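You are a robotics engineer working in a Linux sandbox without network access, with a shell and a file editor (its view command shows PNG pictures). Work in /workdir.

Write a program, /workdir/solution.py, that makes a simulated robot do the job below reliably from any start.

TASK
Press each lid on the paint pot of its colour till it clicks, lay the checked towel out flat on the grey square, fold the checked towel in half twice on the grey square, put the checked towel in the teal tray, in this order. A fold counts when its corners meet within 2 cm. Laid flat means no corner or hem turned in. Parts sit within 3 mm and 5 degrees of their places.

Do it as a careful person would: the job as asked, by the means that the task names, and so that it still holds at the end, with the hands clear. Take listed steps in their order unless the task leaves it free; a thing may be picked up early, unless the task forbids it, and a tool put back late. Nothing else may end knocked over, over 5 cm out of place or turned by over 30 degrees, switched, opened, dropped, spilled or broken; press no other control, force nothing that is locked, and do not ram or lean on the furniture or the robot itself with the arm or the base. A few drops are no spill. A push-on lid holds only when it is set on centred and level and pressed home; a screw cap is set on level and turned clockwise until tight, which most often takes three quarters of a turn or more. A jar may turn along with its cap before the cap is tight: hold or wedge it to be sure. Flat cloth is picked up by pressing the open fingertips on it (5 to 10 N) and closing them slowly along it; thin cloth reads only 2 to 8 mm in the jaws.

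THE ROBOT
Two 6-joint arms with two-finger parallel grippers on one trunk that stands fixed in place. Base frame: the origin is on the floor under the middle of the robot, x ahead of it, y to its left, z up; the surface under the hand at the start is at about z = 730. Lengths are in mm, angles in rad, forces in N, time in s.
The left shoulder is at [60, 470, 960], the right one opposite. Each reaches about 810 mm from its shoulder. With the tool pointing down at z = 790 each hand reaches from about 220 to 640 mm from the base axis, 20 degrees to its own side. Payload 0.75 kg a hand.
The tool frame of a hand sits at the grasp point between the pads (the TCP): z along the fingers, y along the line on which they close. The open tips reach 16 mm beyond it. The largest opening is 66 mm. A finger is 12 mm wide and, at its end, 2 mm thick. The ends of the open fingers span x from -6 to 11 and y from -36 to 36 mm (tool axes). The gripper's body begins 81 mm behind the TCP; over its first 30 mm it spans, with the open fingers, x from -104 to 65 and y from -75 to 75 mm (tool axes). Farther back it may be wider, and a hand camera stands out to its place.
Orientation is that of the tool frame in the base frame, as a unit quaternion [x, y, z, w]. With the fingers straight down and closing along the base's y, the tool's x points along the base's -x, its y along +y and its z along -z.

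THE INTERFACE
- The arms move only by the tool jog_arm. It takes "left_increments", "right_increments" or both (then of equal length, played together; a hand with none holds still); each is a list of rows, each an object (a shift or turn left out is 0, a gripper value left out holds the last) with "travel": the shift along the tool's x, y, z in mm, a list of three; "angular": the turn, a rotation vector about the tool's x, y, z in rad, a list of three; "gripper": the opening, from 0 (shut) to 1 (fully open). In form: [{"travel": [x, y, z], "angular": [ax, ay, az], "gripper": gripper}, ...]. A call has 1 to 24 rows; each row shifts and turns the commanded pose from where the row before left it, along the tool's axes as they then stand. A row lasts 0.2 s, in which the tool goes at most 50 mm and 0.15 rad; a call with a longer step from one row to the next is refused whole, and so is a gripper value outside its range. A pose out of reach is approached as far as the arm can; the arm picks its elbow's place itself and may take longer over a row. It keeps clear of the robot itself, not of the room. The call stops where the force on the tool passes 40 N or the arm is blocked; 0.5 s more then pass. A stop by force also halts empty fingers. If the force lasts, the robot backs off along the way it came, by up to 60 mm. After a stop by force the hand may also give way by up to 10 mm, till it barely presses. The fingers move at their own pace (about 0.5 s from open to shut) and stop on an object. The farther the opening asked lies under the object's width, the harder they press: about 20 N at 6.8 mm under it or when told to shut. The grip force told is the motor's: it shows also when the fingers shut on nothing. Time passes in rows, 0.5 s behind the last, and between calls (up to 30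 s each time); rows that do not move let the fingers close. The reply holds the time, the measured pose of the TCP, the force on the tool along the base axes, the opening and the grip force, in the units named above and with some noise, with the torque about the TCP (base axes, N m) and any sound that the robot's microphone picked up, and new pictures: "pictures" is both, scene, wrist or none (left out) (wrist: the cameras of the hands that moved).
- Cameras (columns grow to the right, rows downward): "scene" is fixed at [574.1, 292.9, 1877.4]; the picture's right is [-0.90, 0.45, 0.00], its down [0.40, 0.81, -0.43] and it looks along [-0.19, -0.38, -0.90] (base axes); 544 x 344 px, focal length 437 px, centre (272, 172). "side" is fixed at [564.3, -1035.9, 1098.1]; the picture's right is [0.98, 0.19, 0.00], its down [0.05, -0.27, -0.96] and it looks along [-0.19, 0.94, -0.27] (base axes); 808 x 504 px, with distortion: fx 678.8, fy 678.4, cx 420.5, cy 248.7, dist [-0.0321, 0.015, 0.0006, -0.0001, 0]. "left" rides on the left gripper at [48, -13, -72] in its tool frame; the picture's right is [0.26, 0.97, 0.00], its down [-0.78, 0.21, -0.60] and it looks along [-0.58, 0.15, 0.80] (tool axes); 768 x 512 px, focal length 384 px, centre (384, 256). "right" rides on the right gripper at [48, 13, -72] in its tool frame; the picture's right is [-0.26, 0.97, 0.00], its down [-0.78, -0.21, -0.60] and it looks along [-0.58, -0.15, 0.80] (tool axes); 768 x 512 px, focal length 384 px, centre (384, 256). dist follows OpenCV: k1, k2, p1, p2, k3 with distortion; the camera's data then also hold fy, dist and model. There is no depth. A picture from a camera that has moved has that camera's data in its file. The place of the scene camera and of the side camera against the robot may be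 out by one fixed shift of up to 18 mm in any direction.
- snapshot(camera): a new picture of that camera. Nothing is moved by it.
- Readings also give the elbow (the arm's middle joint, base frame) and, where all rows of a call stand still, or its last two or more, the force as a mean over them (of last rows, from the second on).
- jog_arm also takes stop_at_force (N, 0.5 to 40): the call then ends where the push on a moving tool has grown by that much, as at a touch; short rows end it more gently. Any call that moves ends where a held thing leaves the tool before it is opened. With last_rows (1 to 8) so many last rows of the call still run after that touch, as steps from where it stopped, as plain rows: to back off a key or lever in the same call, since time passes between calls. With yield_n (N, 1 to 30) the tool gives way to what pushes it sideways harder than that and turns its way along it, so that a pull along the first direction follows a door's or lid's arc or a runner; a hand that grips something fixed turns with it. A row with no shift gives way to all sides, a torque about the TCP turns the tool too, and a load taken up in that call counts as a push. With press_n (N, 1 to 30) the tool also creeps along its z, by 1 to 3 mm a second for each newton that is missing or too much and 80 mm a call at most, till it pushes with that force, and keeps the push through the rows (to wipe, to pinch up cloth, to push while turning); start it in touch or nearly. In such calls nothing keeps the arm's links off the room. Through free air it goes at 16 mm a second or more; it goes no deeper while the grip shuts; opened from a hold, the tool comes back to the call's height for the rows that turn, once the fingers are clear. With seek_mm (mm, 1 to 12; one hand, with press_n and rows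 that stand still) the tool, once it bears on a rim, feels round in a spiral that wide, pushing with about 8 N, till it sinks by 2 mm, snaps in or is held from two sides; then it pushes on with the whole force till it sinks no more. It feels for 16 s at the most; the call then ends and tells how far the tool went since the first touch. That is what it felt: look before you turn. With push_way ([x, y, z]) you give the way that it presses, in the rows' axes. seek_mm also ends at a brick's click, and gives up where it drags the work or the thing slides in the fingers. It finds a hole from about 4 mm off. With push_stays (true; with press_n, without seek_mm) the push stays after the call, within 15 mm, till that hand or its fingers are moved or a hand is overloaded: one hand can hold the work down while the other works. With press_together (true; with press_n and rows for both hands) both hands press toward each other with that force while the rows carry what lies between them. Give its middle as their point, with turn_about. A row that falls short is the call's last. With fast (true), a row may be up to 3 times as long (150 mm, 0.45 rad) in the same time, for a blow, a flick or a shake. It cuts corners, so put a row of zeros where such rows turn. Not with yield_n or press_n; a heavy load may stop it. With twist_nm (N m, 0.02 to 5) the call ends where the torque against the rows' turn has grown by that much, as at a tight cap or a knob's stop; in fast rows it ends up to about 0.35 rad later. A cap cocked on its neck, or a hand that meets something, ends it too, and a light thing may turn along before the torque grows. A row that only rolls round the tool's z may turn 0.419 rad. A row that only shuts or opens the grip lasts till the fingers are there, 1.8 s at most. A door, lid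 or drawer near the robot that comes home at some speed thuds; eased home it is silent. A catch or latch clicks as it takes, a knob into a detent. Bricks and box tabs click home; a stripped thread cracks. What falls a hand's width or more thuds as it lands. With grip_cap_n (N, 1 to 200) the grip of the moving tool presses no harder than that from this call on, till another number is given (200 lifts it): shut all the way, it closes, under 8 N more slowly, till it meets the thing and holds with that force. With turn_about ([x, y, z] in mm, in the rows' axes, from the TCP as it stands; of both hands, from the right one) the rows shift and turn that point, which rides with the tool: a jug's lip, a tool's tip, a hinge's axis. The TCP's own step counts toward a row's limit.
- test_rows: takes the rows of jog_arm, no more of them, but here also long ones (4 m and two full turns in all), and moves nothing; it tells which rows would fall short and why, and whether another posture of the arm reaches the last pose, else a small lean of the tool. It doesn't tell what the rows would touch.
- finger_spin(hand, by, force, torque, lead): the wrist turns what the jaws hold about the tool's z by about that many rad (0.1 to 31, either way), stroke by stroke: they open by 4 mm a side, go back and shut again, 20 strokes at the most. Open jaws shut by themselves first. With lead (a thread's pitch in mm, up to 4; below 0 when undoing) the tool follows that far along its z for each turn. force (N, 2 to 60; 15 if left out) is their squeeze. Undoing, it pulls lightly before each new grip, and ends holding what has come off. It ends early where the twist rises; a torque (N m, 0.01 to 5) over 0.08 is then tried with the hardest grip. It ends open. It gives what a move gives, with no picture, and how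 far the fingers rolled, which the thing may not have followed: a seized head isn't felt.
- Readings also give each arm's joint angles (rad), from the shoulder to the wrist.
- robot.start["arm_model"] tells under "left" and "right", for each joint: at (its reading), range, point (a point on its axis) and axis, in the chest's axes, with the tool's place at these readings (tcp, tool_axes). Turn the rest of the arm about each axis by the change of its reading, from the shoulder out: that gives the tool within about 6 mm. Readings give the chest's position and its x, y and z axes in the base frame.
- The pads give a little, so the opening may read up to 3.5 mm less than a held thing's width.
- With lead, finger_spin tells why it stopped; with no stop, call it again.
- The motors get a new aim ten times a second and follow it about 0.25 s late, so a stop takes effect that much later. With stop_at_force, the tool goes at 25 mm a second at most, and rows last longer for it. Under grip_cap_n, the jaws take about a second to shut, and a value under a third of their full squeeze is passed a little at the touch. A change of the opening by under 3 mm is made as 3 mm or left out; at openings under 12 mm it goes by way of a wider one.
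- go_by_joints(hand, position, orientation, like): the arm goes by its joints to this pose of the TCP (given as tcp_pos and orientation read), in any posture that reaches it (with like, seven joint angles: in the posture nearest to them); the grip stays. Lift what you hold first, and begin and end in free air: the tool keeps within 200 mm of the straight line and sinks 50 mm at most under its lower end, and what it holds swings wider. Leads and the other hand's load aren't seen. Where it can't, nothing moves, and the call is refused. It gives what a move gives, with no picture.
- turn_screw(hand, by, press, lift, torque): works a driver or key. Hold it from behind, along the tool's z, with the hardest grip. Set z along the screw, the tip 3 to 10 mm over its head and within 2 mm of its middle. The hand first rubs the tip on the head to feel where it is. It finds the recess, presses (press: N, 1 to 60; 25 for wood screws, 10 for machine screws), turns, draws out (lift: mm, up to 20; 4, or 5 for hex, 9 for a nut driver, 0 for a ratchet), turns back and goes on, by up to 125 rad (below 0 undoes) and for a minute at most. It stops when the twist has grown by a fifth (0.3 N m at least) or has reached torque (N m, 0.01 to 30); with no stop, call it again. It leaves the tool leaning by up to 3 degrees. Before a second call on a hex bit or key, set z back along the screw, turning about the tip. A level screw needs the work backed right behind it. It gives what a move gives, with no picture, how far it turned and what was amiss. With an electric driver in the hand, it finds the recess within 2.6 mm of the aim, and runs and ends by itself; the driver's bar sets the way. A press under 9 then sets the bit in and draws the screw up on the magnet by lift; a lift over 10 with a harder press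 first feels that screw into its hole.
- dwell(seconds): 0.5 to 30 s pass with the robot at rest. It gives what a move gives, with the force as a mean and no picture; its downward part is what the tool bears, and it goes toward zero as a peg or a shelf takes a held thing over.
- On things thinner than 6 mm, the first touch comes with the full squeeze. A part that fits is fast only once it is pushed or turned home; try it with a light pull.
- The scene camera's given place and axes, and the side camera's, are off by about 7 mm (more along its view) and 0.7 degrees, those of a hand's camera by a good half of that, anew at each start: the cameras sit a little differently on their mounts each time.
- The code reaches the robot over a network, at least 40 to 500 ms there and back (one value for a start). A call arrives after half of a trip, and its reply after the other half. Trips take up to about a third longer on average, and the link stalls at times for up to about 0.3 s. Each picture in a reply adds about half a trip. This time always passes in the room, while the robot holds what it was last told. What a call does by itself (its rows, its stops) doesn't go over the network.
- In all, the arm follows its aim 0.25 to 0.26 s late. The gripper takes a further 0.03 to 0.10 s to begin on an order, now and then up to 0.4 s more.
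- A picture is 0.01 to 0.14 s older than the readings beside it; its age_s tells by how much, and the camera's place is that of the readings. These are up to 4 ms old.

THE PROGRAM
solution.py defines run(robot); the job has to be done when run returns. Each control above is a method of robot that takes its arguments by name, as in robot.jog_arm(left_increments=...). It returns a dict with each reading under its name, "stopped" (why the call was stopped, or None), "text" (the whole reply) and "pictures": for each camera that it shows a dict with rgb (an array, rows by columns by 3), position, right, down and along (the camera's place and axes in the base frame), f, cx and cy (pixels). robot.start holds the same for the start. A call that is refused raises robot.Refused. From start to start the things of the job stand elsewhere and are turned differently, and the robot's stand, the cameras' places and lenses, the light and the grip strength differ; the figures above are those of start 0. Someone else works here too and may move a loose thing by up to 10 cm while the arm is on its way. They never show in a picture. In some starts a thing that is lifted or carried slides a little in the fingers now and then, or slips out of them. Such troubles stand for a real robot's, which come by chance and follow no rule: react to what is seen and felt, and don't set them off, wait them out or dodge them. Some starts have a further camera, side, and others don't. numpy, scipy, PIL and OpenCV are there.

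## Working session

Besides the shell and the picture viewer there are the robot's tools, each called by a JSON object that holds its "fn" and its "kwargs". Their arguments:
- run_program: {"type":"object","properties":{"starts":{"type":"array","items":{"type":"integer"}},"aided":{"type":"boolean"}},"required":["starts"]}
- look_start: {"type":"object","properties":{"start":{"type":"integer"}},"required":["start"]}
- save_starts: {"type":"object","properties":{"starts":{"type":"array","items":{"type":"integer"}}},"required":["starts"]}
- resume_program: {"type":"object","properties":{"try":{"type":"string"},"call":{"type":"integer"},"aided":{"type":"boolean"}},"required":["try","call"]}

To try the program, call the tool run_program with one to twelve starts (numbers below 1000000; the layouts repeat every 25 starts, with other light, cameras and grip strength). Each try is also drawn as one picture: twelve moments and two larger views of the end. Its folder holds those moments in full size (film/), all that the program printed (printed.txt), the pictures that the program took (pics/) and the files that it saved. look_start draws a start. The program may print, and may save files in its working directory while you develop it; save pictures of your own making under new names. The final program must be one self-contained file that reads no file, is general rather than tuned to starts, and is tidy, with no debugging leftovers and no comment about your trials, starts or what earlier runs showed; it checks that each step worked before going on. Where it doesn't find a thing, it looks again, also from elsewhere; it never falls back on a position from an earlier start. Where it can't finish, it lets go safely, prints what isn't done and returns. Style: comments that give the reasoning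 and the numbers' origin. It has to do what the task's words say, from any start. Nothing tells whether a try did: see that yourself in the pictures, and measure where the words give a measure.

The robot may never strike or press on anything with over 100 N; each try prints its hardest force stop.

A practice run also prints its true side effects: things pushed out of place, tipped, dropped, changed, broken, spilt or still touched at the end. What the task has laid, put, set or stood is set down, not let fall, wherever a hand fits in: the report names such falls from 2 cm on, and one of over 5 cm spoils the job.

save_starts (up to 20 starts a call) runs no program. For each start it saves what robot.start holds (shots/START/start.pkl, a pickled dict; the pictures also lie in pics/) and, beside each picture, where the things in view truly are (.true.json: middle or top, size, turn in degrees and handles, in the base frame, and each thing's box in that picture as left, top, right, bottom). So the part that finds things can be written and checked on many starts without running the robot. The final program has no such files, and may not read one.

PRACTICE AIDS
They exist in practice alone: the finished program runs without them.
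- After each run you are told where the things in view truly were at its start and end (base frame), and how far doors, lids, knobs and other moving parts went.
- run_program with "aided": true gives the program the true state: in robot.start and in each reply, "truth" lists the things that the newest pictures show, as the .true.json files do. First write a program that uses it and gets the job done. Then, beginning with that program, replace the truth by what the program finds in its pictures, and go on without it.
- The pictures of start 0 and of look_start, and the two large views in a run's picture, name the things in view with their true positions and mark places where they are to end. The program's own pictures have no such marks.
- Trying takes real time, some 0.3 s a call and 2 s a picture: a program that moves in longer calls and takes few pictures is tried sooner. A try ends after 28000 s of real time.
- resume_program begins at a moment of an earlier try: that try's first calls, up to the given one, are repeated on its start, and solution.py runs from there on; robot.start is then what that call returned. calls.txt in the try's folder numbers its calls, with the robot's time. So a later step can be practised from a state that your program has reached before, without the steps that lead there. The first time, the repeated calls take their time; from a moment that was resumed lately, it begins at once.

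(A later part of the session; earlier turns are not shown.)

```bash
cd /workdir && cat src/h_job.py src/i_main.py
```

```text
# ---------------------------------------------------------------- spreading, folding and putting away

ROUNDS = 50
RUN = 290  # how far the hands must go to lay the towel's width without slack
EDGE = -22.0  # x, from the square's corner, of the counter's front edge
LANE = 95.0  # x, from the square's corner, of the line that the towel is drawn out along
# Where a hand looks for the towel: x and y from the square's corner, and yaw; the right hand looks right of y = -100.
SEARCHES = [(90, -60, -60), (150, 250, 0), (250, -200, 0), (100, -380, 0), (330, 350, 0)]
# The towel's outline: its sides, by how much these may be shorter and longer, and how far it may stray
# from its corners and from straight sides. The pleats that the hands leave make up to 15 mm of each.
# The outline shows gross faults only: the checks have to tell whether the corners lie right.
Shape = namedtuple("Shape", "size shorter longer dent wave")
SPREAD_OUT, FLAT = Shape(TOWEL, 45, 15, 35, 25), Shape(TOWEL, 18, 10, 16, 15)
HALF = Shape(TOWEL / (2, 1), 18, 16, 19, 16)
STACK, QUARTER = Shape(TOWEL / 2, 28, 28, 22, 18), Shape(TOWEL / 2, 12, 11, 14, 12)


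class Towel(Hands):
    """The towel's part of the job.

    Cloth is always laid by letting it hang and then dragging it while the hands sink. As its lowest
    edge touches down they sink by only 2 in 5, since a steeper descent tucks that edge under.
    """

    def __init__(self, rig):
        super().__init__(rig)
        self.moved = False  # off the lids
        self.last_grips, self.lays, self.pulls, self.sweeps = [], 0, 0, 0  # of the spreading so far
        self.insets = None  # the margins of the checks at the flat towel's near left corner
        self.misses = 0  # pinches that missed a layer of the folded towel
        self.touches = 0  # put to the folded towel to tidy it
        self.tried = 0  # the last step made, of folding, folding again and putting away
        self.steps_done = 0  # of laying flat and these three

    def run(self):
        """Look, and do the step that the towel's shape calls for; after one that went wrong, spread it afresh."""
        self.find_tray()
        outline = self.find()
        for _ in range(ROUNDS):
            where = self.step(outline)
            if self.steps_done == 4:
                return
            self.let_go()
            truth_towel(self.rig, 'step%d' % self.tried)
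            outline = self.find(where)
        raise Unfinished("the towel does not come out neatly")

    def step(self, outline):
        """Judge the last step and make the next; gives where the towel is then to be looked for."""
        if self.tried >= 2 and self.has_shape(outline, STACK):
            stored, in_tray = self.tray.outside(outline.edge).max() < 0, self.tray.middle - self.rig.corner
            if (stored or self.tried == 2) and self.tidy(outline, stored):
                return in_tray if stored else (100, 100)
            if stored and self.is_neat(outline, 17):
                self.steps_done = 4
                return in_tray
            if not stored and (self.tried == 3 or self.lies_as(outline, QUARTER) and self.is_neat(outline, 15)):
                self.steps_done, self.tried, self.touches = 3, 3, 1
                return in_tray if self.put_away(outline) else (100, 80)
        if self.tried >= 1 and self.lies_as(outline, HALF) and self.ends_meet(outline):
            self.steps_done, self.tried, self.touches = 2, 2, 0
            self.fold_across(outline)
            return 100, 130
        bent = self.bent_corners(outline)
        if self.lies_as(outline, FLAT) and outline.area > 0.984 * TOWEL.prod() and not bent:
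            self.steps_done, self.tried = 1, 1
            self.lays, self.pulls, self.sweeps, self.misses = 0, 0, 0, 0
            self.fold_lengthwise(outline)
            return 110, 230
        self.steps_done, self.tried = 0, 0
        self.spread(outline, bent)
        return 150, 230

    def find(self, where=None):
        """The towel's whole outline with the hands clear of it, looking first where it is expected."""
        for x, y, yaw in ([] if where is None else [(*where, 0)]) + SEARCHES:
            stored = self.tray.outside(self.spot(x, y)) < -50
            arm, other = (self.right, self.left) if y < -100 or stored else (self.left, self.right)
            self.park(other)
            outline = self.outline(arm, self.spot(x, y), yaw)
            if outline.found:
                return outline
        raise Unfinished("the towel is not to be seen")

    def find_tray(self):
        self.park(self.right)
        if self.rig.scene_corner is not None:
            self.tray = find_tray(self.rig.overview(), self.rig.corner) or self.tray
        for x, y in ((330, -170), (250, -50), (330, -300)):
            if self.tray is None:
                self.tray = find_tray(self.view_of(self.right, self.spot(x, y), 450, 0), self.rig.corner)
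        if self.tray is None:
            raise Unfinished("the tray is not to be seen")
        say('TRAY', self.tray[0] - self.rig.corner, bearing(self.tray[1]))

    def has_shape(self, outline, shape):
        corners, dent, wave = outline.quadrangle()
        off = np.linalg.norm(np.roll(corners, -1, 0) - corners, axis=1) - np.tile(sorted(shape.size)[::-1], 2)
        place = outline.edge - self.rig.corner
        if abs(off).max() < 60: say('SHAPE', shape.size, 'off', off, 'dent %.1f wave %.1f area %.2f' % (dent, wave, outline.area / shape.size.prod()), place.min(0), place.max(0))
        return -shape.shorter < off.min() and off.max() < shape.longer and dent < shape.dent and wave < shape.wave

    def on_square(self, outline):
        place = outline.edge - self.rig.corner
        return place.min() > -2 and np.all(place < SQUARE + 2)

    def lies_as(self, outline, shape):
        return self.has_shape(outline, shape) and self.on_square(outline)

    def read_insets(self, outline):
        right, left = (side.mean(0) for side in self.ends(outline))
        self.insets = outline.checks.insets((right + left) / 2, unit(left - right))

    def corner_of(self, outline, left, far):
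        """A corner of the outline, and the ways from it along the long side and the short one."""
        ends = self.ends(outline)
        point = ends[left][far]
        along = unit(ends[1 - left][far] - point)
        return point, np.array([along, across(along) * np.sign(across(along) @ (ends[left][1 - far] - point))])

    def insets_at(self, left, far):
        return np.where((left, not far), self.insets, BOTH_MARGINS - self.insets)

    def bent_corners(self, outline):
        """The corners of a spread towel that are not flat, each as where it should be, the way inward, and its dent.

        From where the checks put it, a flat corner falls short by under 9 mm and one that is tucked in by 15.
        Between these it stands up a little, which is let pass once it has been swept twice.
        """
        bent = outline.bent_corners() if self.has_shape(outline, SPREAD_OUT) else []
        if bent or not self.lies_as(outline, FLAT):
            return bent
        self.read_insets(outline)
        for far in (0, 1):
            corners = [self.corner_of(outline, left, far) for left in (0, 1)]
            # Seen from the near side, a far corner that stands up would look whole.
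            seen = self.outline(self.left, (corners[0][0] + corners[1][0]) / 2 - (25, 0), -170, most=1) if far else outline
            for left, (point, ways) in enumerate(corners):
                if seen.found and seen.value(morph(seen.seen, cv2.MORPH_ERODE, 15), point):
                    point = seen.checks.corner_near(point, ways, self.insets_at(left, far))
                    say('DENT', left, far, round(seen.dent(point), 1))
                    if seen.dent(point) > (9 if self.sweeps < 2 else 12.5):
                        bent.append((point, unit(ways.sum(0)), seen.dent(point)))
        return bent

    def ends_meet(self, outline):
        """Whether the corners of the doubled towel lie on each other. The top layer is what was the far half."""
        for left in (0, 1):
            point, ways = self.corner_of(outline, left, 1)
            lag = ways @ (outline.checks.corner_near(point + (4, 10) @ ways, ways, self.insets_at(left, 1)) - point)
            # The two layers add up to the towel's width less 4 mm for the bend: that tells of the one underneath.
            width = np.ptp(outline.edge[abs((outline.edge - point) @ ways[0] - 60) < 25] @ ways[1])
            hidden = 2 * width - lag[1] - (TOWEL[0] - 4)
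            say('ENDS', left, lag, 'hidden %.0f' % hidden)
            if norm(lag) > 15 or hidden > 12:
                return False
        return True

    def lag(self, outline):
        """Of the towel folded twice: the corner at which its own four meet, the ways along its sides from there,
        and how far the top layer's corner lies along these. That layer is the outer one, which is what lags."""
        point, ways = self.corner_of(outline, 0, 1)
        edge = outline.edge[np.linalg.norm(outline.edge - point - 20 * ways[1], axis=1).argmin()]
        point = point + (edge - point) @ ways[0] * ways[0]
        return point, ways, ways @ (outline.checks.corner_near(point + (14, 7) @ ways, ways, self.insets_at(1, 0)) - point)

    def is_neat(self, outline, most):
        _, ways, lag = self.lag(outline)
        say('NEAT', lag, 'even %.2f' % outline.checks.evenness(ways))
        return norm(lag) < most and outline.checks.evenness(ways) > 0.75

    def margin(self):
        """y for the towel's right hem: on the square, and clear of the tray, which may jut onto it."""
        return next((y for y in range(22, 150, 4)
                     if self.tray.outside(self.rig.corner + np.linspace((0, y), (320, y), 30)).min() > 15), 150)

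    @staticmethod
    def reaches(arm, tip):
        return arm.distance(tip.point + 45 * tip.inward) < REACH + 12

    def bring_onto_square(self, outline):
        self.drag(outline, self.rig.corner + (25, self.margin()) - outline.edge.min(0))

    def bring_near(self, outline, point):
        """Drag the towel by the least that brings point within the right hand's reach, but not onto the tray or off the counter."""
        shifts = np.mgrid[-120:41:5, -180:1:5].reshape(2, -1).T
        edges = outline.edge[::10] + shifts[:, None]
        faults = (3 * (self.right.distance(point + shifts) - REACH + 10), 10 - self.tray.outside(edges).min(1),
                  self.rig.corner[0] + EDGE + 12 - edges[..., 0].min(1))
        self.drag(outline, shifts[(np.linalg.norm(shifts, axis=1) + 3 * np.maximum(faults, 0).sum(0)).argmin()].astype(float))

    def plan_lay(self, away, gap, full):
        """For a lay away from the robot or towards it: the right hand's start and end, and the left's bearing from it.

        Where the tray or the right arm's reach leave no room for the whole run, a slanting lay may have it.
        """
        corner, best = self.rig.corner, (np.inf,)
        ends = corner + np.mgrid[0:401:8, -100:201:8].reshape(2, -1).T
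        for line, run in product(range(65, 116, 5), range(full, 179, -20)):
            side = heading(line)
            way = across(side) * (-1 if away else 1)
            lefts, starts = ends + gap * side, ends - run * way
            towel = ends[:, None] + [a * side + b * way for a in (-30, gap + 30) for b in (36, -239)]
            right_hem = ends[:, None] - 30 * side - np.outer(np.arange(-36, run - 20, 20), way)
            faults = (self.right.distance(ends) - REACH, self.left.distance(lefts) - REACH,
                      self.right.distance(starts) - HIGH_REACH,
                      265 - np.minimum(ends, lefts)[:, 0],  # any nearer, and the hands would meet the robot's bench
                      np.maximum(ends, lefts)[:, 0] - (corner[0] + SILL - 92),  # the finger rail is 75 to each side
                      max(200, corner[0] - 35) - np.minimum(starts, starts + gap * side)[:, 0],  # the cloth hangs clear of it
                      # The hand leans near the tray, so that the roots of its fingers have to clear the rim too.
                      42 - self.tray.outside(ends), 35 - self.tray.outside(ends - (20, 30)),
                      8 - self.tray.outside(right_hem).min(1))
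            off_square = np.maximum(corner + 10 - towel, 0).max(1).sum(1)
            costs = (10 * np.maximum(faults, 0).sum(0) + full - run + 1.5 * abs(line - 90) + 0.3 * off_square
                     + 0.1 * self.right.distance(towel[:, :2]).max(1))
            k = costs.argmin()
            if costs[k] < best[0]:
                best = costs[k], starts[k] - corner, ends[k] - corner, line
        return best[1:]

    # ---- spreading

    def take_to_square(self):
        """Take the towel off a lid, if that has not been done yet; tells whether it was taken now."""
        if self.moved:
            return False
        self.find_tray()
        for _ in range(4):
            if not self.moved:
                self.draw_out(self.find())
                self.let_go()
        self.park(self.left)
        return True

    def spread(self, outline, bent):
        """One move towards a flat towel: pull it straight if it is nearly so, lay it by a hem if one shows, else bare one."""
        hems = [(right, left) for right, left in outline.checks.whole_hems() if unit(left.point - right.point)[1] > 0.3]
        say('HEMS', round(outline.area / TOWEL.prod(), 2), len(hems), 'pulls', self.pulls, 'lays', self.lays)
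        diagonals = outline.checks.diagonals()
        if self.has_shape(outline, SPREAD_OUT) and not self.on_square(outline) and self.pulls < 4:
            say('DRAG')
            self.pulls += 1
            self.bring_onto_square(outline)
        elif bent and self.sweeps < 2:
            self.sweeps += 1
            self.flatten(outline, bent)
        elif bent and self.lays < 4:
            self.last_grips, self.pulls, self.sweeps, self.lays = [], 0, 0, self.lays + 1
            self.turn_over(outline)
        elif diagonals and 0.8 < norm(diagonals[0][1].point - diagonals[0][0].point) / norm(TOWEL) < 0.985 and self.pulls < 4:
            self.pulls += 1
            self.pull_straight(*diagonals)
        elif hems and self.lays < 4:
            right, left = max(hems, key=lambda hem: self.is_near(*hem))
            if not self.reaches(self.right, right):
                say('NEAR')
                self.lays += 0.5
                self.bring_near(outline, right.point + 45 * right.inward)
                return
            self.last_grips, self.pulls, self.sweeps, self.lays = [], 0, 0, self.lays + 1
            if self.take_hem(right, left):
                self.lay_by_hem(self.is_near(right, left))
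        else:
            self.pulls, self.sweeps, self.lays = 0, 0, 0
            if self.draw_out(outline) and self.show_ears():
                self.lay_by_ear()

    @staticmethod
    def is_near(right, left):
        """Whether a hem is on the robot's side of the cloth."""
< truncated lines 271-370 >
...8 * here + 0.2 * there), 70), (*(0.4 * here + 0.6 * there), 90), (*there, 35)])
                self.let_go(arm)
            elif long is not None and self.reaches(arm, long):
                way = unit(held - long.point)
                self.twist[holder] += wrap(bearing(line) - bearing(-way))
                if self.take(arm, long, long.along if isinstance(long, Corner) else way):
                    self.lay_by_hem(True, sure=isinstance(long, Corner) or isinstance(self.taken[arm], Corner))
                return
            else:
                return

    def take_hem(self, right, left):
        way = unit(left.point - right.point)
        self.park(self.right)
        return self.take(self.left, left, -way) and self.take(self.right, right, way)

    def lay_by_hem(self, near, over=False, sure=True):
        """Hang the towel from both ends of a long hem and lay it out, with the same face up as the hem has now or turned over.

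        The pleats run along the hem; slanting ones would leave ridges across the towel. Beyond them a strip
        hangs down, which the drag would tuck under: so the hands stay above it until the end.
        Unless it is sure that they hold a hem, the towel may hang far longer, and is kept away from the counter's edge.
        """
        if not (self.lift(120) and self.carry({self.right: 90, self.left: -90}, [(140, 75, 300)], min(self.gap() - 10, 290))):
            return
        gap = self.stretch(350)
        truth_towel(self.rig, 'hem')
        if over:
            self.lay_on_counter(not near, gap, smooth=False)
        elif near and sure and self.rig.corner[0] + EDGE > BENCH_X + 20:
            self.lay_over_edge(gap)
        else:
            self.lay_on_counter(near, gap)

    def lay_over_edge(self, gap):
        """Lay the towel towards the robot and drop the strip past the counter's edge: drawn back over that, it comes out flat."""
        corner, ways = self.rig.corner, {self.right: 90, self.left: -90}
        end = max(EDGE - 10, BENCH_X + 18 - corner[0])
        y = min(self.margin() + 30, 385 - gap - corner[1])  # farther left, the hand would meet its own arm's base
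        start = self.in_reach(end + RUN + 30, y, (-1, 0), HIGH_REACH)[0]
        say('LAY', True, start, end, y, 'back', 'E', 'farther', 0)
        # The other hem hangs 220 low under the hands, and a little lower between them. The tilt keeps the hands off the bench.
        if (self.carry(ways, [(start, y, 245), (start - 75, y, 205)], gap, 20)
                and self.carry(ways, [(end, y, 36)], gap, 20, tilt=25)):
            self.let_go(self.left, opening=24)  # the right hand holds on, lest the towel slide to the floor
            truth_towel(self.rig, 'laid')
            outline = self.outline(self.left, self.spot(110, y + gap / 2), most=1)
            body = outline.points[outline.points[:, 0] > corner[0] + 90] - corner
            say('BODY', len(body) * CELL ** 2 // 100, body.mean(0) if len(body) else '', y + gap / 2)
            if len(body) * CELL ** 2 > 10000:
                shift = vec(TOWEL[0] + 28 - np.percentile(body[:, 0], 97), self.margin() + 30 - y)
                self.drag(outline, shift, corner + (70, body[:, 1].mean()))
                return
        self.lift(120)

    def lay_on_counter(self, near, gap, smooth=True):
        """Lay the towel out; the hands come down backwards, so that the strip slides out, and smooth their pleats."""
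        start, end, line = self.plan_lay(not near, gap, RUN + 30)
        ways, way = {self.right: line, self.left: line + 180}, unit(end - start)
        farther = max(0, round(norm(end - start)) - RUN)
        end = end - (JAWS / 2 + farther) * way
        say('LAY', near, start, end, line, 'back', 15, 'farther', farther)
        if (self.carry(ways, [(*start, 245), (*(start + 75 * way), 205), (*(end + 15 * way), 34)], gap, 20)
                and smooth and self.carry(ways, [(*end, 7)], gap, 10)):
            truth_towel(self.rig, 'laid')
            self.smooth_down({self.left: JAWS / 2 * way + 2 * heading(line),
                              self.right: JAWS / 2 * way - 2 * heading(line)}, farther)

    def flatten(self, outline, bent):
        """Sweep corners flat that are bent upward: the cloth keeps a crease, even as it hangs."""
        for corner, inward, dent in bent:
            pin = corner + np.clip(2 * dent + 25, 58, 78) * inward  # inside the tip, even if that lies right back
            arm, other = (self.left, self.right) if self.left.distance(pin) < 570 else (self.right, self.left)
            say('SWEEP', arm.name, corner - self.rig.corner, dent)
            if arm.distance(pin) > REACH + 12:
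                self.sweeps -= 0.5
                self.bring_near(outline, pin)
                return
            self.park(other)
            self.unhook(arm, pin, -inward, OPEN, -2, 4)

    def turn_over(self, outline):
        """A corner that no sweep gets flat is bent downward: turned over, it points up."""
        right, left = (side[0] for side in self.ends(outline))
        way = unit(left - right)
        say('FLIP')
        if self.take_hem(Tip(right, unit(way - across(way)), 90), Tip(left, unit(-way - across(way)), 90)):
            self.lay_by_hem(True, over=True)

    def pull_straight(self, shorter, longer):
        """The right hand pins the shorter diagonal and the left draws its other end out, till no slack is left in it."""
        (pin, end), (other, _) = shorter, longer
        way, slack = unit(end.point - pin.point), norm(TOWEL) - norm(end.point - pin.point)
        # Both press close to their corners, so as to be outside any fold.
        point = self.rig.corner + self.in_reach(*(pin.point + 32 * pin.inward - self.rig.corner),
                                                unit(other.point - pin.point))
        say('PULL', point - self.rig.corner, end.point - self.rig.corner, 'slack', slack, 'other', norm(TOWEL) - norm(other.point - _.point))
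        options = [(abs(lean) + abs(yaw) / 10, tool(self.right.bearing(point) + yaw, lean))
                   for lean in range(-48, 49, 4) for yaw in range(-150, 151, 30)]
        self.touch(self.right, point, self.rig.best_axes(self.right, at(point, TABLE), options), 14, 9, 2)
        self.rig.press(self.right, [{}], 9, push_stays=True)
        self.slide(self.left, end.point + 32 * end.inward, (max(slack, 0) + 6) * way, 14, 2)
        self.withdraw(self.right)

    # ---- folding

    @staticmethod
    def ends(outline):
        """The right and the left short side of the towel's outline, each as its near and its far corner."""
        corners = outline.quadrangle()[0]
        sides = sorted((corners[[1, 2]], corners[[3, 0]]), key=lambda side: side[:, 1].sum())
        return [side[side[:, 0].argsort()] for side in sides]

    def along(self, arm, point, way):
        """Axes for a pleat along way, as nearly as the arm's reach allows."""
        return self.rig.best_axes(arm, at(point, TABLE), [(abs(lean) + 2 * abs(twist), tool(bearing(way) + twist, lean))
                                                          for lean in range(-48, 49, 3) for twist in range(-24, 25, 8)])

    def raise_middle(self, arm, point, way, side, phase):
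        """Raise a pleat along way on the towel's middle line near point, aiming by the stripes; gives the hand's axes."""
        axes = self.along(arm, point, way)
        self.hover(arm, point, axes, JAWS)
        off = Outline([self.rig.look(arm)], self.rig.corner, self.tray).checks.off_middle(point, side, phase)
        self.pinch(arm, point - off * side, axes)
        say('MIDDLE', arm.name, 'first %.1f tip %.1f' % (off, (arm.tip[:2] - point) @ side + off))
        truth_towel(self.rig, 'pinched')
        return axes

    def fold_lengthwise(self, outline):
        """Lift the towel by its long middle line, so that both halves hang alike, and lay it down doubled."""
        right, left = (side.mean(0) for side in self.ends(outline))
        if self.right.distance(right + 35 * unit(left - right)) > REACH + 12:
            self.bring_near(outline, right + 35 * unit(left - right))
            outline = self.find((130, 210))
            right, left = (side.mean(0) for side in self.ends(outline))
        way, ways = unit(left - right), {self.right: 90, self.left: -90}
        phase = outline.checks.phase((right + left) / 2, across(way))
        say('HALFWAY', phase)
        self.park(self.right)
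        right, left, side = right + 35 * way, left - 35 * way, across(way)
        # A leaning hand gathers up to 30 mm more from one side than from the other, an upright one under 10.
        helped = self.right.distance(right) > 580
        if helped:
            self.raise_middle(self.left, right, -way, side, phase)
            right = self.left.tip[:2]
            self.rig.grip([self.left], 20)
            self.withdraw(self.left)
            truth_towel(self.rig, 'standing')
        if not self.caught(self.left, self.raise_middle(self.left, left, -way, side, phase), bearing(-way)):
            return
        if helped:
            axes = self.along(self.right, right, way)
            self.touch(self.right, right, axes, 34, 5)
            debug_view(self, self.right)
            self.rig.move({self.right: (self.right.tip + 4 * UP, axes)})
            self.rig.grip([self.right], 0, grip_cap_n=SQUEEZE)
            truth_towel(self.rig, 'grabbed')
        else:
            axes = self.raise_middle(self.right, right, way, side, phase)
        if not (self.caught(self.right, axes, bearing(way)) and self.lift(140)):
            return
        truth_towel(self.rig, 'hanging')
        y, gap = self.margin() + 42, self.gap()
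        start = self.in_reach(310, y, (-1, 0), HIGH_REACH)[0]
        end = max(55, 268 - self.rig.corner[0])  # any nearer, and the hands would meet the robot's bench
        # Less the pleat in the jaws, each half hangs 115 low.
        if self.carry(ways, [(start, y, 132), (start + 0.52 * (end - start), y, 80), (end, y, 9)], gap, 15):
            self.rig.grip(self.twist, 14)  # the pleat would stay standing: push it over
            self.rig.move({arm: [(arm.tip + (-22, 0, rise), arm.pose()[1]) for rise in (2, 16)] for arm in ways}, step=12)
            self.rig.grip(ways, 44)
            self.withdraw(*ways)

    def fold_across(self, outline):
        """Take the left end of the doubled towel over to its right end; held off its middle, it would roll up."""
        right, left = (side.mean(0) for side in self.ends(outline))
        way = unit(right - left)
        self.park(self.right)
        depth = 44 + 5 * (self.misses % 3)
        if not self.pinch_edge(self.left, left - (3, 0), way, depth, 2):  # the soft arm creeps outward as it presses
            self.misses += 1
            return
        start = self.left.tip[:2] - self.rig.corner
        # It ends as far inside the one end as it began inside the other, and 5 mm on: the outer layer has the longer bend.
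        end = start + (norm(right - left) - 2 * depth + 5) * way
        arc = [(*(start + share * (end - start)), height) for share, height in ((0.15, 80), (0.5, 140), (0.8, 90), (1, 22))]
        if self.carry({self.left: bearing(way)}, arc, step=18):
            self.let_go(opening=30)
            truth_towel(self.rig, 'hooked')
            self.unhook(self.left, self.rig.corner + end - 32 * way, way, OPEN)

    def tidy(self, outline, stored):
        """Bring the towel that is folded twice back onto the square, or its top layer up to the corner; tells whether it did."""
        point, ways, lag = self.lag(outline)
        say('LAG', lag, stored, self.touches)
        if not stored and not self.on_square(outline) and self.touches < 5:
            self.bring_onto_square(outline)
        elif lag[0] > 6 and norm(lag) > (13 if stored else 10) and self.touches < 3:
            # The checks tell 4 mm less than the true lag, for the edge is curled. The pin is on the bare strip.
            self.draw_on(self.right if stored else self.left, point + (9, 22) @ ways, unit((lag + (12, -4)) @ ways),
                         norm(lag) - 2, 4 + self.touches, TRAY_FLOOR * stored)
        else:
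            return False
        self.touches += 1
        return True

    # ---- putting away

    def put_away(self, outline):
        """Draw the folded towel into the tray by the corner where its own four meet, so that these cannot part.

        Tells whether it has been carried there.
        """
        right, left = self.ends(outline)
        way = unit(left.mean(0) - right.mean(0))
        edge = right[1] + 28 * unit(right[0] - right[1])
        place = edge + 48 * way - self.rig.corner
        shift = self.in_reach(*place, (-0.3, -0.95), 560) - place  # for this pinch the right hand must be upright
        if shift.any():
            edge = edge + self.slide(self.left, np.mean([right, left], (0, 1)), shift, OPEN, 4)
        self.park(self.left)
        self.find_tray()
        if not self.pinch_edge(self.right, edge, way, 48 + 4 * (self.misses % 3), 4):
            self.misses += 1
            return False
        truth_towel(self.rig, 'pinched3')
        middle, along = self.tray.middle - self.rig.corner, self.tray.way
        # In the end the pinch lies 40 mm beyond the towel's middle and 50 to its right; the towel trails
        # aslant behind it. At 130 mm up, the side that droops from the pinch clears the rim.
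        start, end = self.right.tip[:2] - self.rig.corner, middle - 40 * across(along) - 50 * along
        back = 0.5 * across(along) + 0.87 * along
        if (self.carry({self.right: bearing(way)}, [(*start, 60), (*(0.85 * start + 0.15 * end), 125)], step=18)
                and self.carry({self.right: bearing(along)},
                               [(*(end + 150 * back), 130), (*(end + 50 * back), 70), (*end, 22)], step=15)):
            self.let_go(opening=44)
            truth_towel(self.rig, 'released')
            self.unhook(self.right, self.rig.corner + end + 12 * along, -along, 56, TRAY_FLOOR)
        self.find_tray()
        return True


# ---------------------------------------------------------------- the job

TOWEL_STEPS = ["lay the towel flat", "fold it in half", "fold it again", "put it in the tray"]


def run(robot):
    rig = Rig(robot)
    towel, lids = Towel(rig), None
    try:
        calibrate(rig)
        save_state(rig)
        lids = Lids(rig, towel)
        lids.run()
        say('LIDS DONE')
        towel.run()
        print("Done: the lids are on, and the towel lies folded in the tray.")
    except (Unfinished, robot.Refused) as reason:
        say('UNFINISHED', reason)
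        steps = ["press on the %s lid" % colour for colour in PAINTS if lids is None or colour not in lids.closed]
        print("Stopped, since %s. Not done: %s." % (reason, "; ".join(steps + TOWEL_STEPS[towel.steps_done:])))
    if lids is not None:
        towel.let_go()
        lids.let_go()
        for arm in (rig.left, rig.right):
            towel.park(arm)
```

```bash
cd /workdir && sed -n 268,374p src/h_job.py
```

```text
    @staticmethod
    def is_near(right, left):
        """Whether a hem is on the robot's side of the cloth."""
        return (right.inward + left.inward) @ across(left.point - right.point) < 0

    def draw_out(self, outline):
        """The left hand hangs the towel from a tip and lays it along the lane; it then still holds that tip.

        The corner that is farthest from the grip hangs lowest, and so trails and comes to lie free.
        Tells whether the tip is likely to be a corner itself: one that the stripes prove, or one that trailed.
        """
        def merit(tip):
            far = min((norm(tip.point - grip) for grip in last_grips), default=0.0) / 300
            return (far - tip.error / 10 - self.left.lean_for(at(tip.point, TABLE)) / 60
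                    - (self.tray.outside(tip.point) < 30))

        last_grips, self.last_grips = self.last_grips, []
        tips = sorted(outline.handles(), key=merit)
        near = [tip for tip in tips if self.reaches(self.left, tip)]
        if not near:
            self.park(self.left)
            tips = [tip for tip in tips if self.reaches(self.right, tip)]
            if tips and self.take(self.right, tips[-1]) and self.lift(150):
                self.carry({self.right: -90}, [(LANE, -100, 250), (*self.in_reach(LANE, 100, (0, -1)), 30)])
            return False
        self.park(self.right)
        if not (self.take(self.left, near[-1]) and self.lift(160)):
            return False
        first = -175 - self.rig.corner[1]  # as far to the right as the arm reaches up there
        last = min(505, self.in_reach(LANE, 300, (0, -1))[1] + 305)
        way = {self.left: -90}
        # Hung from a corner the towel is up to 430 long, from elsewhere down to 300.
        if not (self.carry(way, [(LANE, first + 100, 455), (LANE, first, 435)], step=35)
                and self.carry(way, [(LANE, first + 375, 285), (LANE, last - 15, 110), (LANE, last, 25)])):
            return False
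        self.last_grips, self.moved = [self.left.tip[:2]], True
        truth_towel(self.rig, 'drawn')
        return bool(last_grips) or isinstance(near[-1], Corner)

    def show_ears(self):
        """The right hand takes the trailing corner too, and the towel is laid folded along the line between the two.

        If that is a diagonal, the other two corners then stick out towards the robot, one flap on the other.
        The hand holds on whose corner shares a long hem with the upper one.
        """
        held = self.left.tip[:2]
        for back in (385, 290):
            outline = self.outline(self.right, self.spot(LANE, held[1] - self.rig.corner[1] - back), 80, 440, 1)
            tips = [tip for tip in outline.handles() if norm(tip.point - held) > 270]
            if tips:
                break
        else:
            return False
        tip = max(tips, key=lambda tip: norm(tip.point - held) - 4 * tip.error)
        if not (self.reaches(self.right, tip) and self.take(self.right, tip)):
            return False
        if self.right.width > 4 and not isinstance(self.taken[self.right], Corner):
            return False
        if not self.carry({self.right: 90, self.left: -90}, [(LANE, 75, 265)], self.gap() - 15):
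            return False
        gap = self.stretch(440) - 10
        self.last_grips = []
        start, end, line = self.plan_lay(True, gap, RUN)
        # The flaps hang side by side, and the one nearer the robot ends on top. Which that is depends on the face that was up.
        surest = min(self.taken.values(), key=lambda tip: tip.error)
        mirrored = isinstance(surest, Corner) and across(surest.along) @ surest.side > 0
        say('EARS', 'mirror' if mirrored else 'plain' if isinstance(surest, Corner) else 'unknown', start, end, line)
        if not self.carry({self.right: line, self.left: line + 180},  # the flaps hang up to 230 low
                          [(*start, 245), (*(0.65 * start + 0.35 * end), 180), (*end, 9)], gap, 20):
            return False
        if gap < 380:  # no diagonal, which would leave about 415; but the flaps' tips are likely to be corners
            self.last_grips = [self.left.tip[:2], self.right.tip[:2]]
            self.smooth_down({self.left: 15 * heading(line), self.right: -15 * heading(line)})
            return False
        self.smooth_down({self.right: -15 * heading(line)} if mirrored else {self.left: 15 * heading(line)})
        return True

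    def lay_by_ear(self):
        """The free hand takes the ear that shares a long hem with the corner in the other, and the towel is laid out.

        If the other ear's flap lies across that hem it would be left hanging over it: so it is folded back first.
        """
        holder, arm = (self.right, self.left) if self.right in self.twist else (self.left, self.right)
        held, line = holder.tip[:2], unit((arm.tip - holder.tip)[:2])
        out = across(line) * np.sign(line[1])
        for first in (True, False):
            outline = self.outline(arm, held + 215 * line + 135 * out, 0, 490, 1)
            truth_towel(self.rig, 'ears')
            checks = outline.checks
            ears = [tip for tip in outline.handles() if (tip.point - held) @ out > 50 and norm(tip.point - held) < 390]
            # From the grip, the far end of the long hem lies 360 mm off and that of the short one 245; less with creases.
            longs = [tip for tip in ears if (norm(tip.point - held) > 250 and unit(held - tip.point) @ tip.along > 0.8
                                             if isinstance(tip, Corner) else norm(tip.point - held) > 300)]
            shorts = [tip for tip in ears if isinstance(tip, Corner) and unit(held - tip.point) @ tip.side > 0.8]
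            long = min(longs, key=lambda tip: tip.error, default=None)
            say('EAR', first, [(int(norm(t.point - held)), type(t).__name__, isinstance(t, Corner) and bool(checks.on_top(t))) for t in longs], [(int(norm(t.point - held)), bool(checks.on_top(t))) for t in shorts])
            free = isinstance(long, Corner) and checks.on_top(long)
            if first and shorts and not free and (long is None or checks.on_top(shorts[0])):
                if not (self.reaches(arm, shorts[0]) and self.take(arm, shorts[0])):
                    return
                here, there = arm.tip[:2] - self.rig.corner, held + 205 * line - 50 * out - self.rig.corner
                self.carry({arm: bearing(shorts[0].inward)},
                           [(*(0.8 * here + 0.2 * there), 70), (*(0.4 * here + 0.6 * there), 90), (*there, 35)])
                self.let_go(arm)
            elif long is not None and self.reaches(arm, long):
                way = unit(held - long.point)
                self.twist[holder] += wrap(bearing(line) - bearing(-way))
```

```bash
cd /workdir && cat src/g_towel.py
```

```text
# ---------------------------------------------------------------- handling cloth

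SIGHT = unit(vec(-0.26, 0, 1.04))  # the middle of the part of the picture that the fingers leave free
JAWS = 50.0  # the opening that a pinch begins with; from under 40 the stiff cloth raises no pleat
# How far from its shoulder a hand can work on the counter, and how far it can carry things 130 mm or more above it.
REACH, HIGH_REACH = 665.0, 738.0
SQUEEZE = 16.0  # with a set force the jaws close on against the friction of the counter; without, they stall


class Hands:
    """Looking at cloth, pinching it, carrying it and letting it go."""

    def __init__(self, rig):
        self.rig, self.left, self.right = rig, rig.left, rig.right
        self.tray = None
        self.twist = {}  # for each hand that holds cloth: its yaw less the bearing that the cloth has from it
        self.taken = {}  # the tip that each hand took last

    def spot(self, x, y, height=0.0):
        return at(self.rig.corner + (x, y), TABLE + height)

    def in_reach(self, x, y, way, reach=REACH):
        """x and y from the square's corner, moved along way until the right hand reaches them."""
        place = vec(x, y)
        while self.right.distance(self.spot(*place)) > reach and norm(place - (x, y)) < 300:
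            place += 5 * vec(*way)
        return place

    def park(self, arm):
        tip = self.spot(70, 520, 270) if arm is self.left else self.spot(70, -330, 250)
        if norm(arm.tip - tip) > 30:
            self.rig.travel(arm, *arm.reaching(tip), width=OPEN)

    def view_of(self, arm, point, distance, yaw):
        """A picture with point in the free part, from as straight above as the arm reaches."""
        poses = []
        for lean in range(0, 51, 5):
            axes = tool(yaw, lean, arm.bearing(point))
            tip = at(point, TABLE) - axes @ (LENS + distance * SIGHT)
            poses.append((min(self.rig.room(arm, tip, axes), 20), -lean, tip, axes))
            if poses[-1][0] == 20:
                break
        self.rig.travel(arm, *max(poses, key=lambda pose: pose[:2])[2:], height=TABLE + 90, width=OPEN)
        return self.rig.look(arm)

    def outline(self, arm, point, yaw=0.0, distance=470, most=4):
        """Look at point, and on from there until all of the towel is seen."""
        views = []
        while point is not None and len(views) < most:
            views.append(self.view_of(arm, point, distance, yaw))
            outline = Outline(views, self.rig.corner, self.tray)
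            point = outline.beyond([other.tip for other in self.twist])
        debug(outline, views)
        return outline

    # ---- taking hold

    def hover(self, arm, middle, axes, opening, above=0.0):
        tip = at(middle, TABLE + 45 + above)
        if norm(arm.tip - tip) > 25 or abs(arm.width - opening) > 3 or norm(rotvec(axes.T @ arm.pose()[1])) > 0.1:
            self.rig.travel(arm, tip, axes, height=TABLE + 90, width=opening)

    def touch(self, arm, middle, axes, opening, force, above=0.0):
        """Bring the fingertips down on cloth and press; from 4 mm above a single layer the press finds it."""
        self.hover(arm, middle, axes, opening, above)
        for height, step in ((15, 12), (4, 8)):
            if self.rig.move({arm: (at(middle, TABLE + height + above), axes)}, step=step, stop_at_force=16)["stopped"]:
                break
        self.rig.press(arm, [{}] * 4, force)

    @staticmethod
    def stroke(arm, shift, widths):
        """Rows that shift the hand along the counter in even steps, one for each opening (None keeps the last)."""
        travel = (arm.pose()[1].T @ at(shift / len(widths), 0)).tolist()
        return [{"travel": travel} if width is None else {"travel": travel, "gripper": width / OPEN} for width in widths]

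    def pinch(self, arm, middle, axes):
        """Press both fingertips on the cloth and shut them."""
        self.touch(arm, middle, axes, JAWS, 8)
        self.rig.press(arm, [{"gripper": 0.0}, {}, {}], 8, grip_cap_n=SQUEEZE)

    def astride(self, arm, point, way, roll):
        """Axes with the jaws along way, and the finger that lies behind set lower by roll."""
        options = [(abs(lean) + abs(wrap(yaw - arm.bearing(point))) / 10,
                    turn(at(-across(way), 0) * np.radians(roll)) @ tool(yaw, lean))
                   for yaw in bearing(way) + vec(-90, 90) for lean in range(-48, 49, 4)]
        return self.rig.best_axes(arm, at(point, TABLE), options)

    def pinch_edge(self, arm, edge, inward, depth, layers):
        """Pinch all layers at an edge: one finger pins them depth inside it, the other shoves them up from the counter.

        A plain pinch takes the top layer alone. If this one misses a layer, the edge is laid flat again.
        """
        opening = depth + 10
        axes = self.astride(arm, edge + depth * inward, inward, 3 + layers)  # the roll makes up for the layers' height
        self.touch(arm, edge + (depth - opening / 2) * inward, axes, opening, 9, 2)
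        # As the jaws shut the hand follows, so that the inner finger stands still.
        rows = self.stroke(arm, (opening / 2 - 2) * inward, [*np.linspace(opening, 14, 8)[1:], 0, 0])
        self.rig.press(arm, [{}] * 3 + rows, 9, grip_cap_n=SQUEEZE)
        self.rig.press(arm, [{"gripper": 0.0}, {}, {}], 9)
        for _ in range(2):
            if arm.width > layers + 6:  # one layer is wedged across the jaws and the rest are loose: bite again
                say('WEDGED', arm.width)
                self.rig.press(arm, [{"gripper": 26 / OPEN}, {}, {}, {"gripper": 0.0}, {}, {}, {}], 9)
        # Each layer reads 1.1 mm, or twice that where it is doubled.
        if self.caught(arm, axes, bearing(inward)) and 0.9 * layers < arm.width < layers + 6:
            return True
        self.let_go(arm, opening=30)
        self.unhook(arm, edge + (depth + 6) * inward, -inward, OPEN)
        return False

    def caught(self, arm, axes, way):
        """Lift a pinch off the counter, and note how it holds the cloth if it does."""
        self.rig.move({arm: (arm.tip + 16 * UP, axes)}, step=10, width=0)
        say('PINCH', arm.name, arm.tip[:2] - self.rig.corner, 'twist', int(wrap(tilt_and_yaw(axes)[1] - way)), arm.width, arm.squeeze)
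        if self.holds(arm):
            self.twist[arm] = wrap(tilt_and_yaw(axes)[1] - way)
        return arm in self.twist

    @staticmethod
    def holds(*arms):
        """A pleat reads from 1.5 mm for one layer to 14 for four."""
        return all(0.8 < arm.width < 20 for arm in arms)

    def hold_for(self, arm, outline, wish, way):
        """The hand's pose for a pinch near wish, its pleat along way if that can be. Both fingers have to find cloth."""
        inside = morph(outline.mask, cv2.MORPH_ERODE, 4)
        shifts = np.mgrid[-24:25:2, -24:25:2].reshape(2, -1).T
        other = (self.right if arm is self.left else self.left).hulls()[2]
        options, middles = [], {}
        for twist in (1 if arm is self.left else -1) * np.arange(-45, 121, 15):  # the wrist can keep these on the way
            yaw = way + twist
            feet = np.array([jaw * (JAWS / 2) * across(heading(yaw)) + end * heading(yaw)
                             for jaw in (-1, 1) for end in (-3, 3)])
            costs = np.linalg.norm(shifts, axis=1) + 50 * ~outline.value(inside, (wish + shifts)[:, None] + feet).all(1)
            for lean in range(-49, 50, 7):
                axes = tool(yaw, lean)
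                apart = np.linalg.norm((at(wish, TABLE) + HULL @ axes.T)[:, None] - other, axis=2).min()
                middles[id(axes)] = wish + shifts[costs.argmin()]
                options.append((costs.min() + 25 * abs(np.sin(np.radians(twist))) + abs(twist) / 20 + abs(lean) / 3
                                + 2 * max(0, 70 - apart), axes))
        axes = self.rig.best_axes(arm, at(wish, TABLE), options)
        return middles[id(axes)], axes

    def take(self, arm, tip, hem=None):
        """Look at a tip from nearby, for it may have been moved, and pinch it; deeper at each try.

        With the direction of a hem, the pleat runs along that and has to be of one layer.
        """
        for deeper in (0, 7, 14):
            towards = arm.bearing(tip.point)
            yaw = towards + np.clip(wrap(bearing(tip.inward) - towards), -120, 120)
            outline = self.outline(arm, tip.point + 20 * tip.inward, yaw, 260, 1)
            near = [other for other in outline.handles() if norm(other.point - tip.point) < 50]
            if not near:
                return False
            tip = min(near, key=lambda other: norm(other.point - tip.point) + 3 * other.error)
            if hem is None:  # any nearer to the tip, and that stays bent
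                way, wish = bearing(tip.inward), tip.point + (43 + deeper) * tip.inward
            else:
                side = across(hem) * np.sign(across(hem) @ tip.inward)
                way, wish = bearing(hem), tip.point + (30 + deeper) * hem + (36 + deeper / 2) * side
            middle, axes = self.hold_for(arm, outline, wish, way)
            say('TIP', tip.point - self.rig.corner, type(tip).__name__, int(way), 'hem' if hem is not None else '', 'shift', middle - wish)
            self.pinch(arm, middle, axes)
            if self.caught(arm, axes, way):
                if hem is None or arm.width < 3.8 or deeper:
                    self.taken[arm] = tip
                    return True
                self.let_go(arm)
        return False

    # ---- sliding

    def slide(self, arm, point, shift, opening, above=0.0):
        """Press the open fingertips on the cloth and draw it along; pressed layers slide as one. Gives how far it went."""
        options = [(abs(lean) + abs(aside) / 3, tool(bearing(shift) + half + aside, lean))
                   for lean in range(-45, 46, 3) for half in (0, 180) for aside in (-30, 0, 30)]
        self.touch(arm, point, self.rig.best_axes(arm, at(point + shift, TABLE), options), opening, 6, above)
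        if self.twist:  # a hand that still holds the cloth lets go only now that it is pinned
            self.rig.press(arm, [{}], 6, push_stays=True)
            self.let_go(opening=24)
        start, shift = arm.tip, shift + 6 * unit(shift)  # the soft arm stays that much behind
        self.rig.press(arm, self.stroke(arm, shift, [None] * int(2 + norm(shift) / 12)) + [{}], 6)
        shift = (arm.tip - start)[:2]
        self.withdraw(arm)
        return shift

    def draw_on(self, arm, pin, inward, length, roll, above):
        """One finger pins the lower layers at pin, and the other draws the top layer towards it by length."""
        opening = length + 14  # across so short a span the lower layers do not buckle
        self.touch(arm, pin + opening / 2 * inward, self.astride(arm, pin, inward, roll), opening, 8, 5 + above)
        debug_view(self, arm)
        self.rig.press(arm, self.stroke(arm, -length / 2 * inward, np.linspace(opening, 14, 4)[1:]) + [{}, {}], 8,
                       grip_cap_n=SQUEEZE)
        debug_view(self, arm)
        self.withdraw(arm)

    def drag(self, outline, shift, middle=None):
        """Draw the towel along from just inside its leading edge, straight ahead of its middle so that it does not turn."""
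        way = unit(shift)
        ray = (outline.points.mean(0) if middle is None else middle) + np.outer(np.arange(0, 300, 3), way)
        feet = ray[:, None] + np.outer((-1, 1), OPEN / 2 * across(way))
        good = outline.value(morph(outline.mask, cv2.MORPH_ERODE, 20), feet).all(1)
        good &= self.tray.outside(np.hstack([feet, feet + shift])).min(1) > 25
        good &= (ray + shift)[:, 0] > BENCH_X + 50
        if not self.twist:
            self.park(self.right)
        self.slide(self.left, ray[np.flatnonzero(good).max(initial=0)], shift, OPEN, 2)

    # ---- carrying

    def held(self, arm, tip, way):
        """A pose at tip in which the held cloth has the bearing way; level if near the counter."""
        yaw, towards = way + self.twist[arm], arm.bearing(tip)
        if tip[2] < TABLE + 12 and abs(wrap(yaw - towards)) < ROLL:
            return self.rig.level(arm, tip, yaw)
        pose = arm.reaching(tip, yaw)
        if self.rig.room(arm, *pose) > 12:
            return pose
        yaw = tilt_and_yaw(pose[1])[1]
        return tip, self.rig.best_axes(arm, tip, [(abs(lean) + abs(aside) / 7, tool(yaw, lean, towards + aside))
                                                  for lean in range(-20, 66, 5) for aside in range(-40, 41, 20)])

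    def carry(self, ways, stations, gap=0.0, step=25, tilt=0.0):
        """Carry the cloth through stations (x, y, height), with the fingertips swung towards the robot by tilt.

        ways gives the cloth's bearing from each hand; a second hand keeps gap from the first, that way.
        """
        offset, swing = gap * heading(next(iter(ways.values()))), turn(vec(0, np.radians(tilt), 0))
        for *place, height in stations:
            poses = {arm: self.held(arm, self.spot(*(place + k * offset), height), way)
                     for k, (arm, way) in enumerate(ways.items())}
            if tilt:
                poses = {arm: (tip, arm.eased(tip - TIP * swing @ axes[:, 2], swing @ axes, EASY_STRETCH)[1])
                         for arm, (tip, axes) in poses.items()}
            if not self.shift(poses, step):
                return False
        return True

    def shift(self, poses, step):
        """Move the hands that hold cloth; tells whether they got there and still hold it."""
        for _ in range(4):  # a pleat that settles in the jaws stops the call just as one that leaves them
            stopped = self.rig.move(poses, step=step)["stopped"]
            if not stopped or "left the tool" not in stopped or not self.holds(*poses):
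                break
        return not stopped and self.holds(*poses)

    def lift(self, height):
        return self.shift({arm: (at(arm.tip, TABLE + height), arm.pose()[1]) for arm in self.twist}, 25)

    def gap(self):
        return norm(self.left.tip - self.right.tip)

    def stretch(self, most):
        """Draw the hands apart until the cloth between them is taut, and give the gap at which it just is."""
        arms, pulls = (self.left, self.right), []
        while self.gap() < most and self.holds(*arms) and len(pulls) < 30:
            way = unit(self.left.tip - self.right.tip)
            self.rig.move({arm: (arm.tip + side * 6 * way, arm.pose()[1]) for arm, side in zip(arms, (1, -1))}, step=6)
            pulls.append((self.right.force - self.left.force) @ way)
            if pulls[-1] > min(min(pulls) + 5, 22):  # the least pull read is the joints' friction
                break
        say('TAUT', round(self.gap()), np.array(pulls))
        return self.gap() - 5

    # ---- letting go

    def smooth_down(self, shifts, farther=0.0):
        """Open the fingers while they press and shift outward, which draws each pleat flat; then draw on farther."""
        for arm, shift in shifts.items():
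            self.rig.press(arm, [{}] * 4, 7)
            rows = self.stroke(arm, shift, [*np.linspace(0, JAWS, 5)[1:], None])
            if farther:
                rows += self.stroke(arm, farther * unit(shift), [None] * 4)
            self.rig.press(arm, rows + [{}], 7, push_stays=True, grip_cap_n=200)
        self.withdraw(*shifts)

    def unhook(self, arm, point, outward, opening, above=0.0, roll=6):
        """An edge stays bent back after a pinch: one finger pins the cloth at point, the other sweeps the edge flat."""
        self.touch(arm, point, self.astride(arm, point, outward, roll), 0, 8, 5 + above)
        self.rig.press(arm, self.stroke(arm, opening / 2 * outward, np.linspace(0, opening, 5)[1:]) + [{}, {}], 8,
                       grip_cap_n=200)
        self.withdraw(arm)

    def let_go(self, *arms, opening=JAWS):
        """Set down what these hands hold, or all hands, and open them."""
        arms = arms or list(self.twist)
        ways = {arm: tilt_and_yaw(arm.pose()[1])[1] - self.twist[arm]
                for arm in arms if arm in self.twist and self.holds(arm) and arm.tip[2] > TABLE + 50}
        if ways:
            # Cloth that hangs in front of the counter would slide to the floor: it is first lifted back over it.
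            onward = vec(max(0, self.rig.corner[0] + 120 - min(arm.tip[0] for arm in ways)), 0)
            self.rig.move({arm: [self.held(arm, at(arm.tip[:2] + onward, TABLE + height), way)
                                 for height in ((430, 35) if onward[0] > 60 else (35,))]
                           for arm, way in ways.items()}, step=25, stop_at_force=20)
        if arms:
            self.rig.grip(arms, opening)
            self.withdraw(*arms)

    def withdraw(self, *arms):
        self.rig.move({arm: (arm.tip + 70 * UP, arm.pose()[1]) for arm in arms}, step=20)
        for arm in arms:
            self.twist.pop(arm, None)
```

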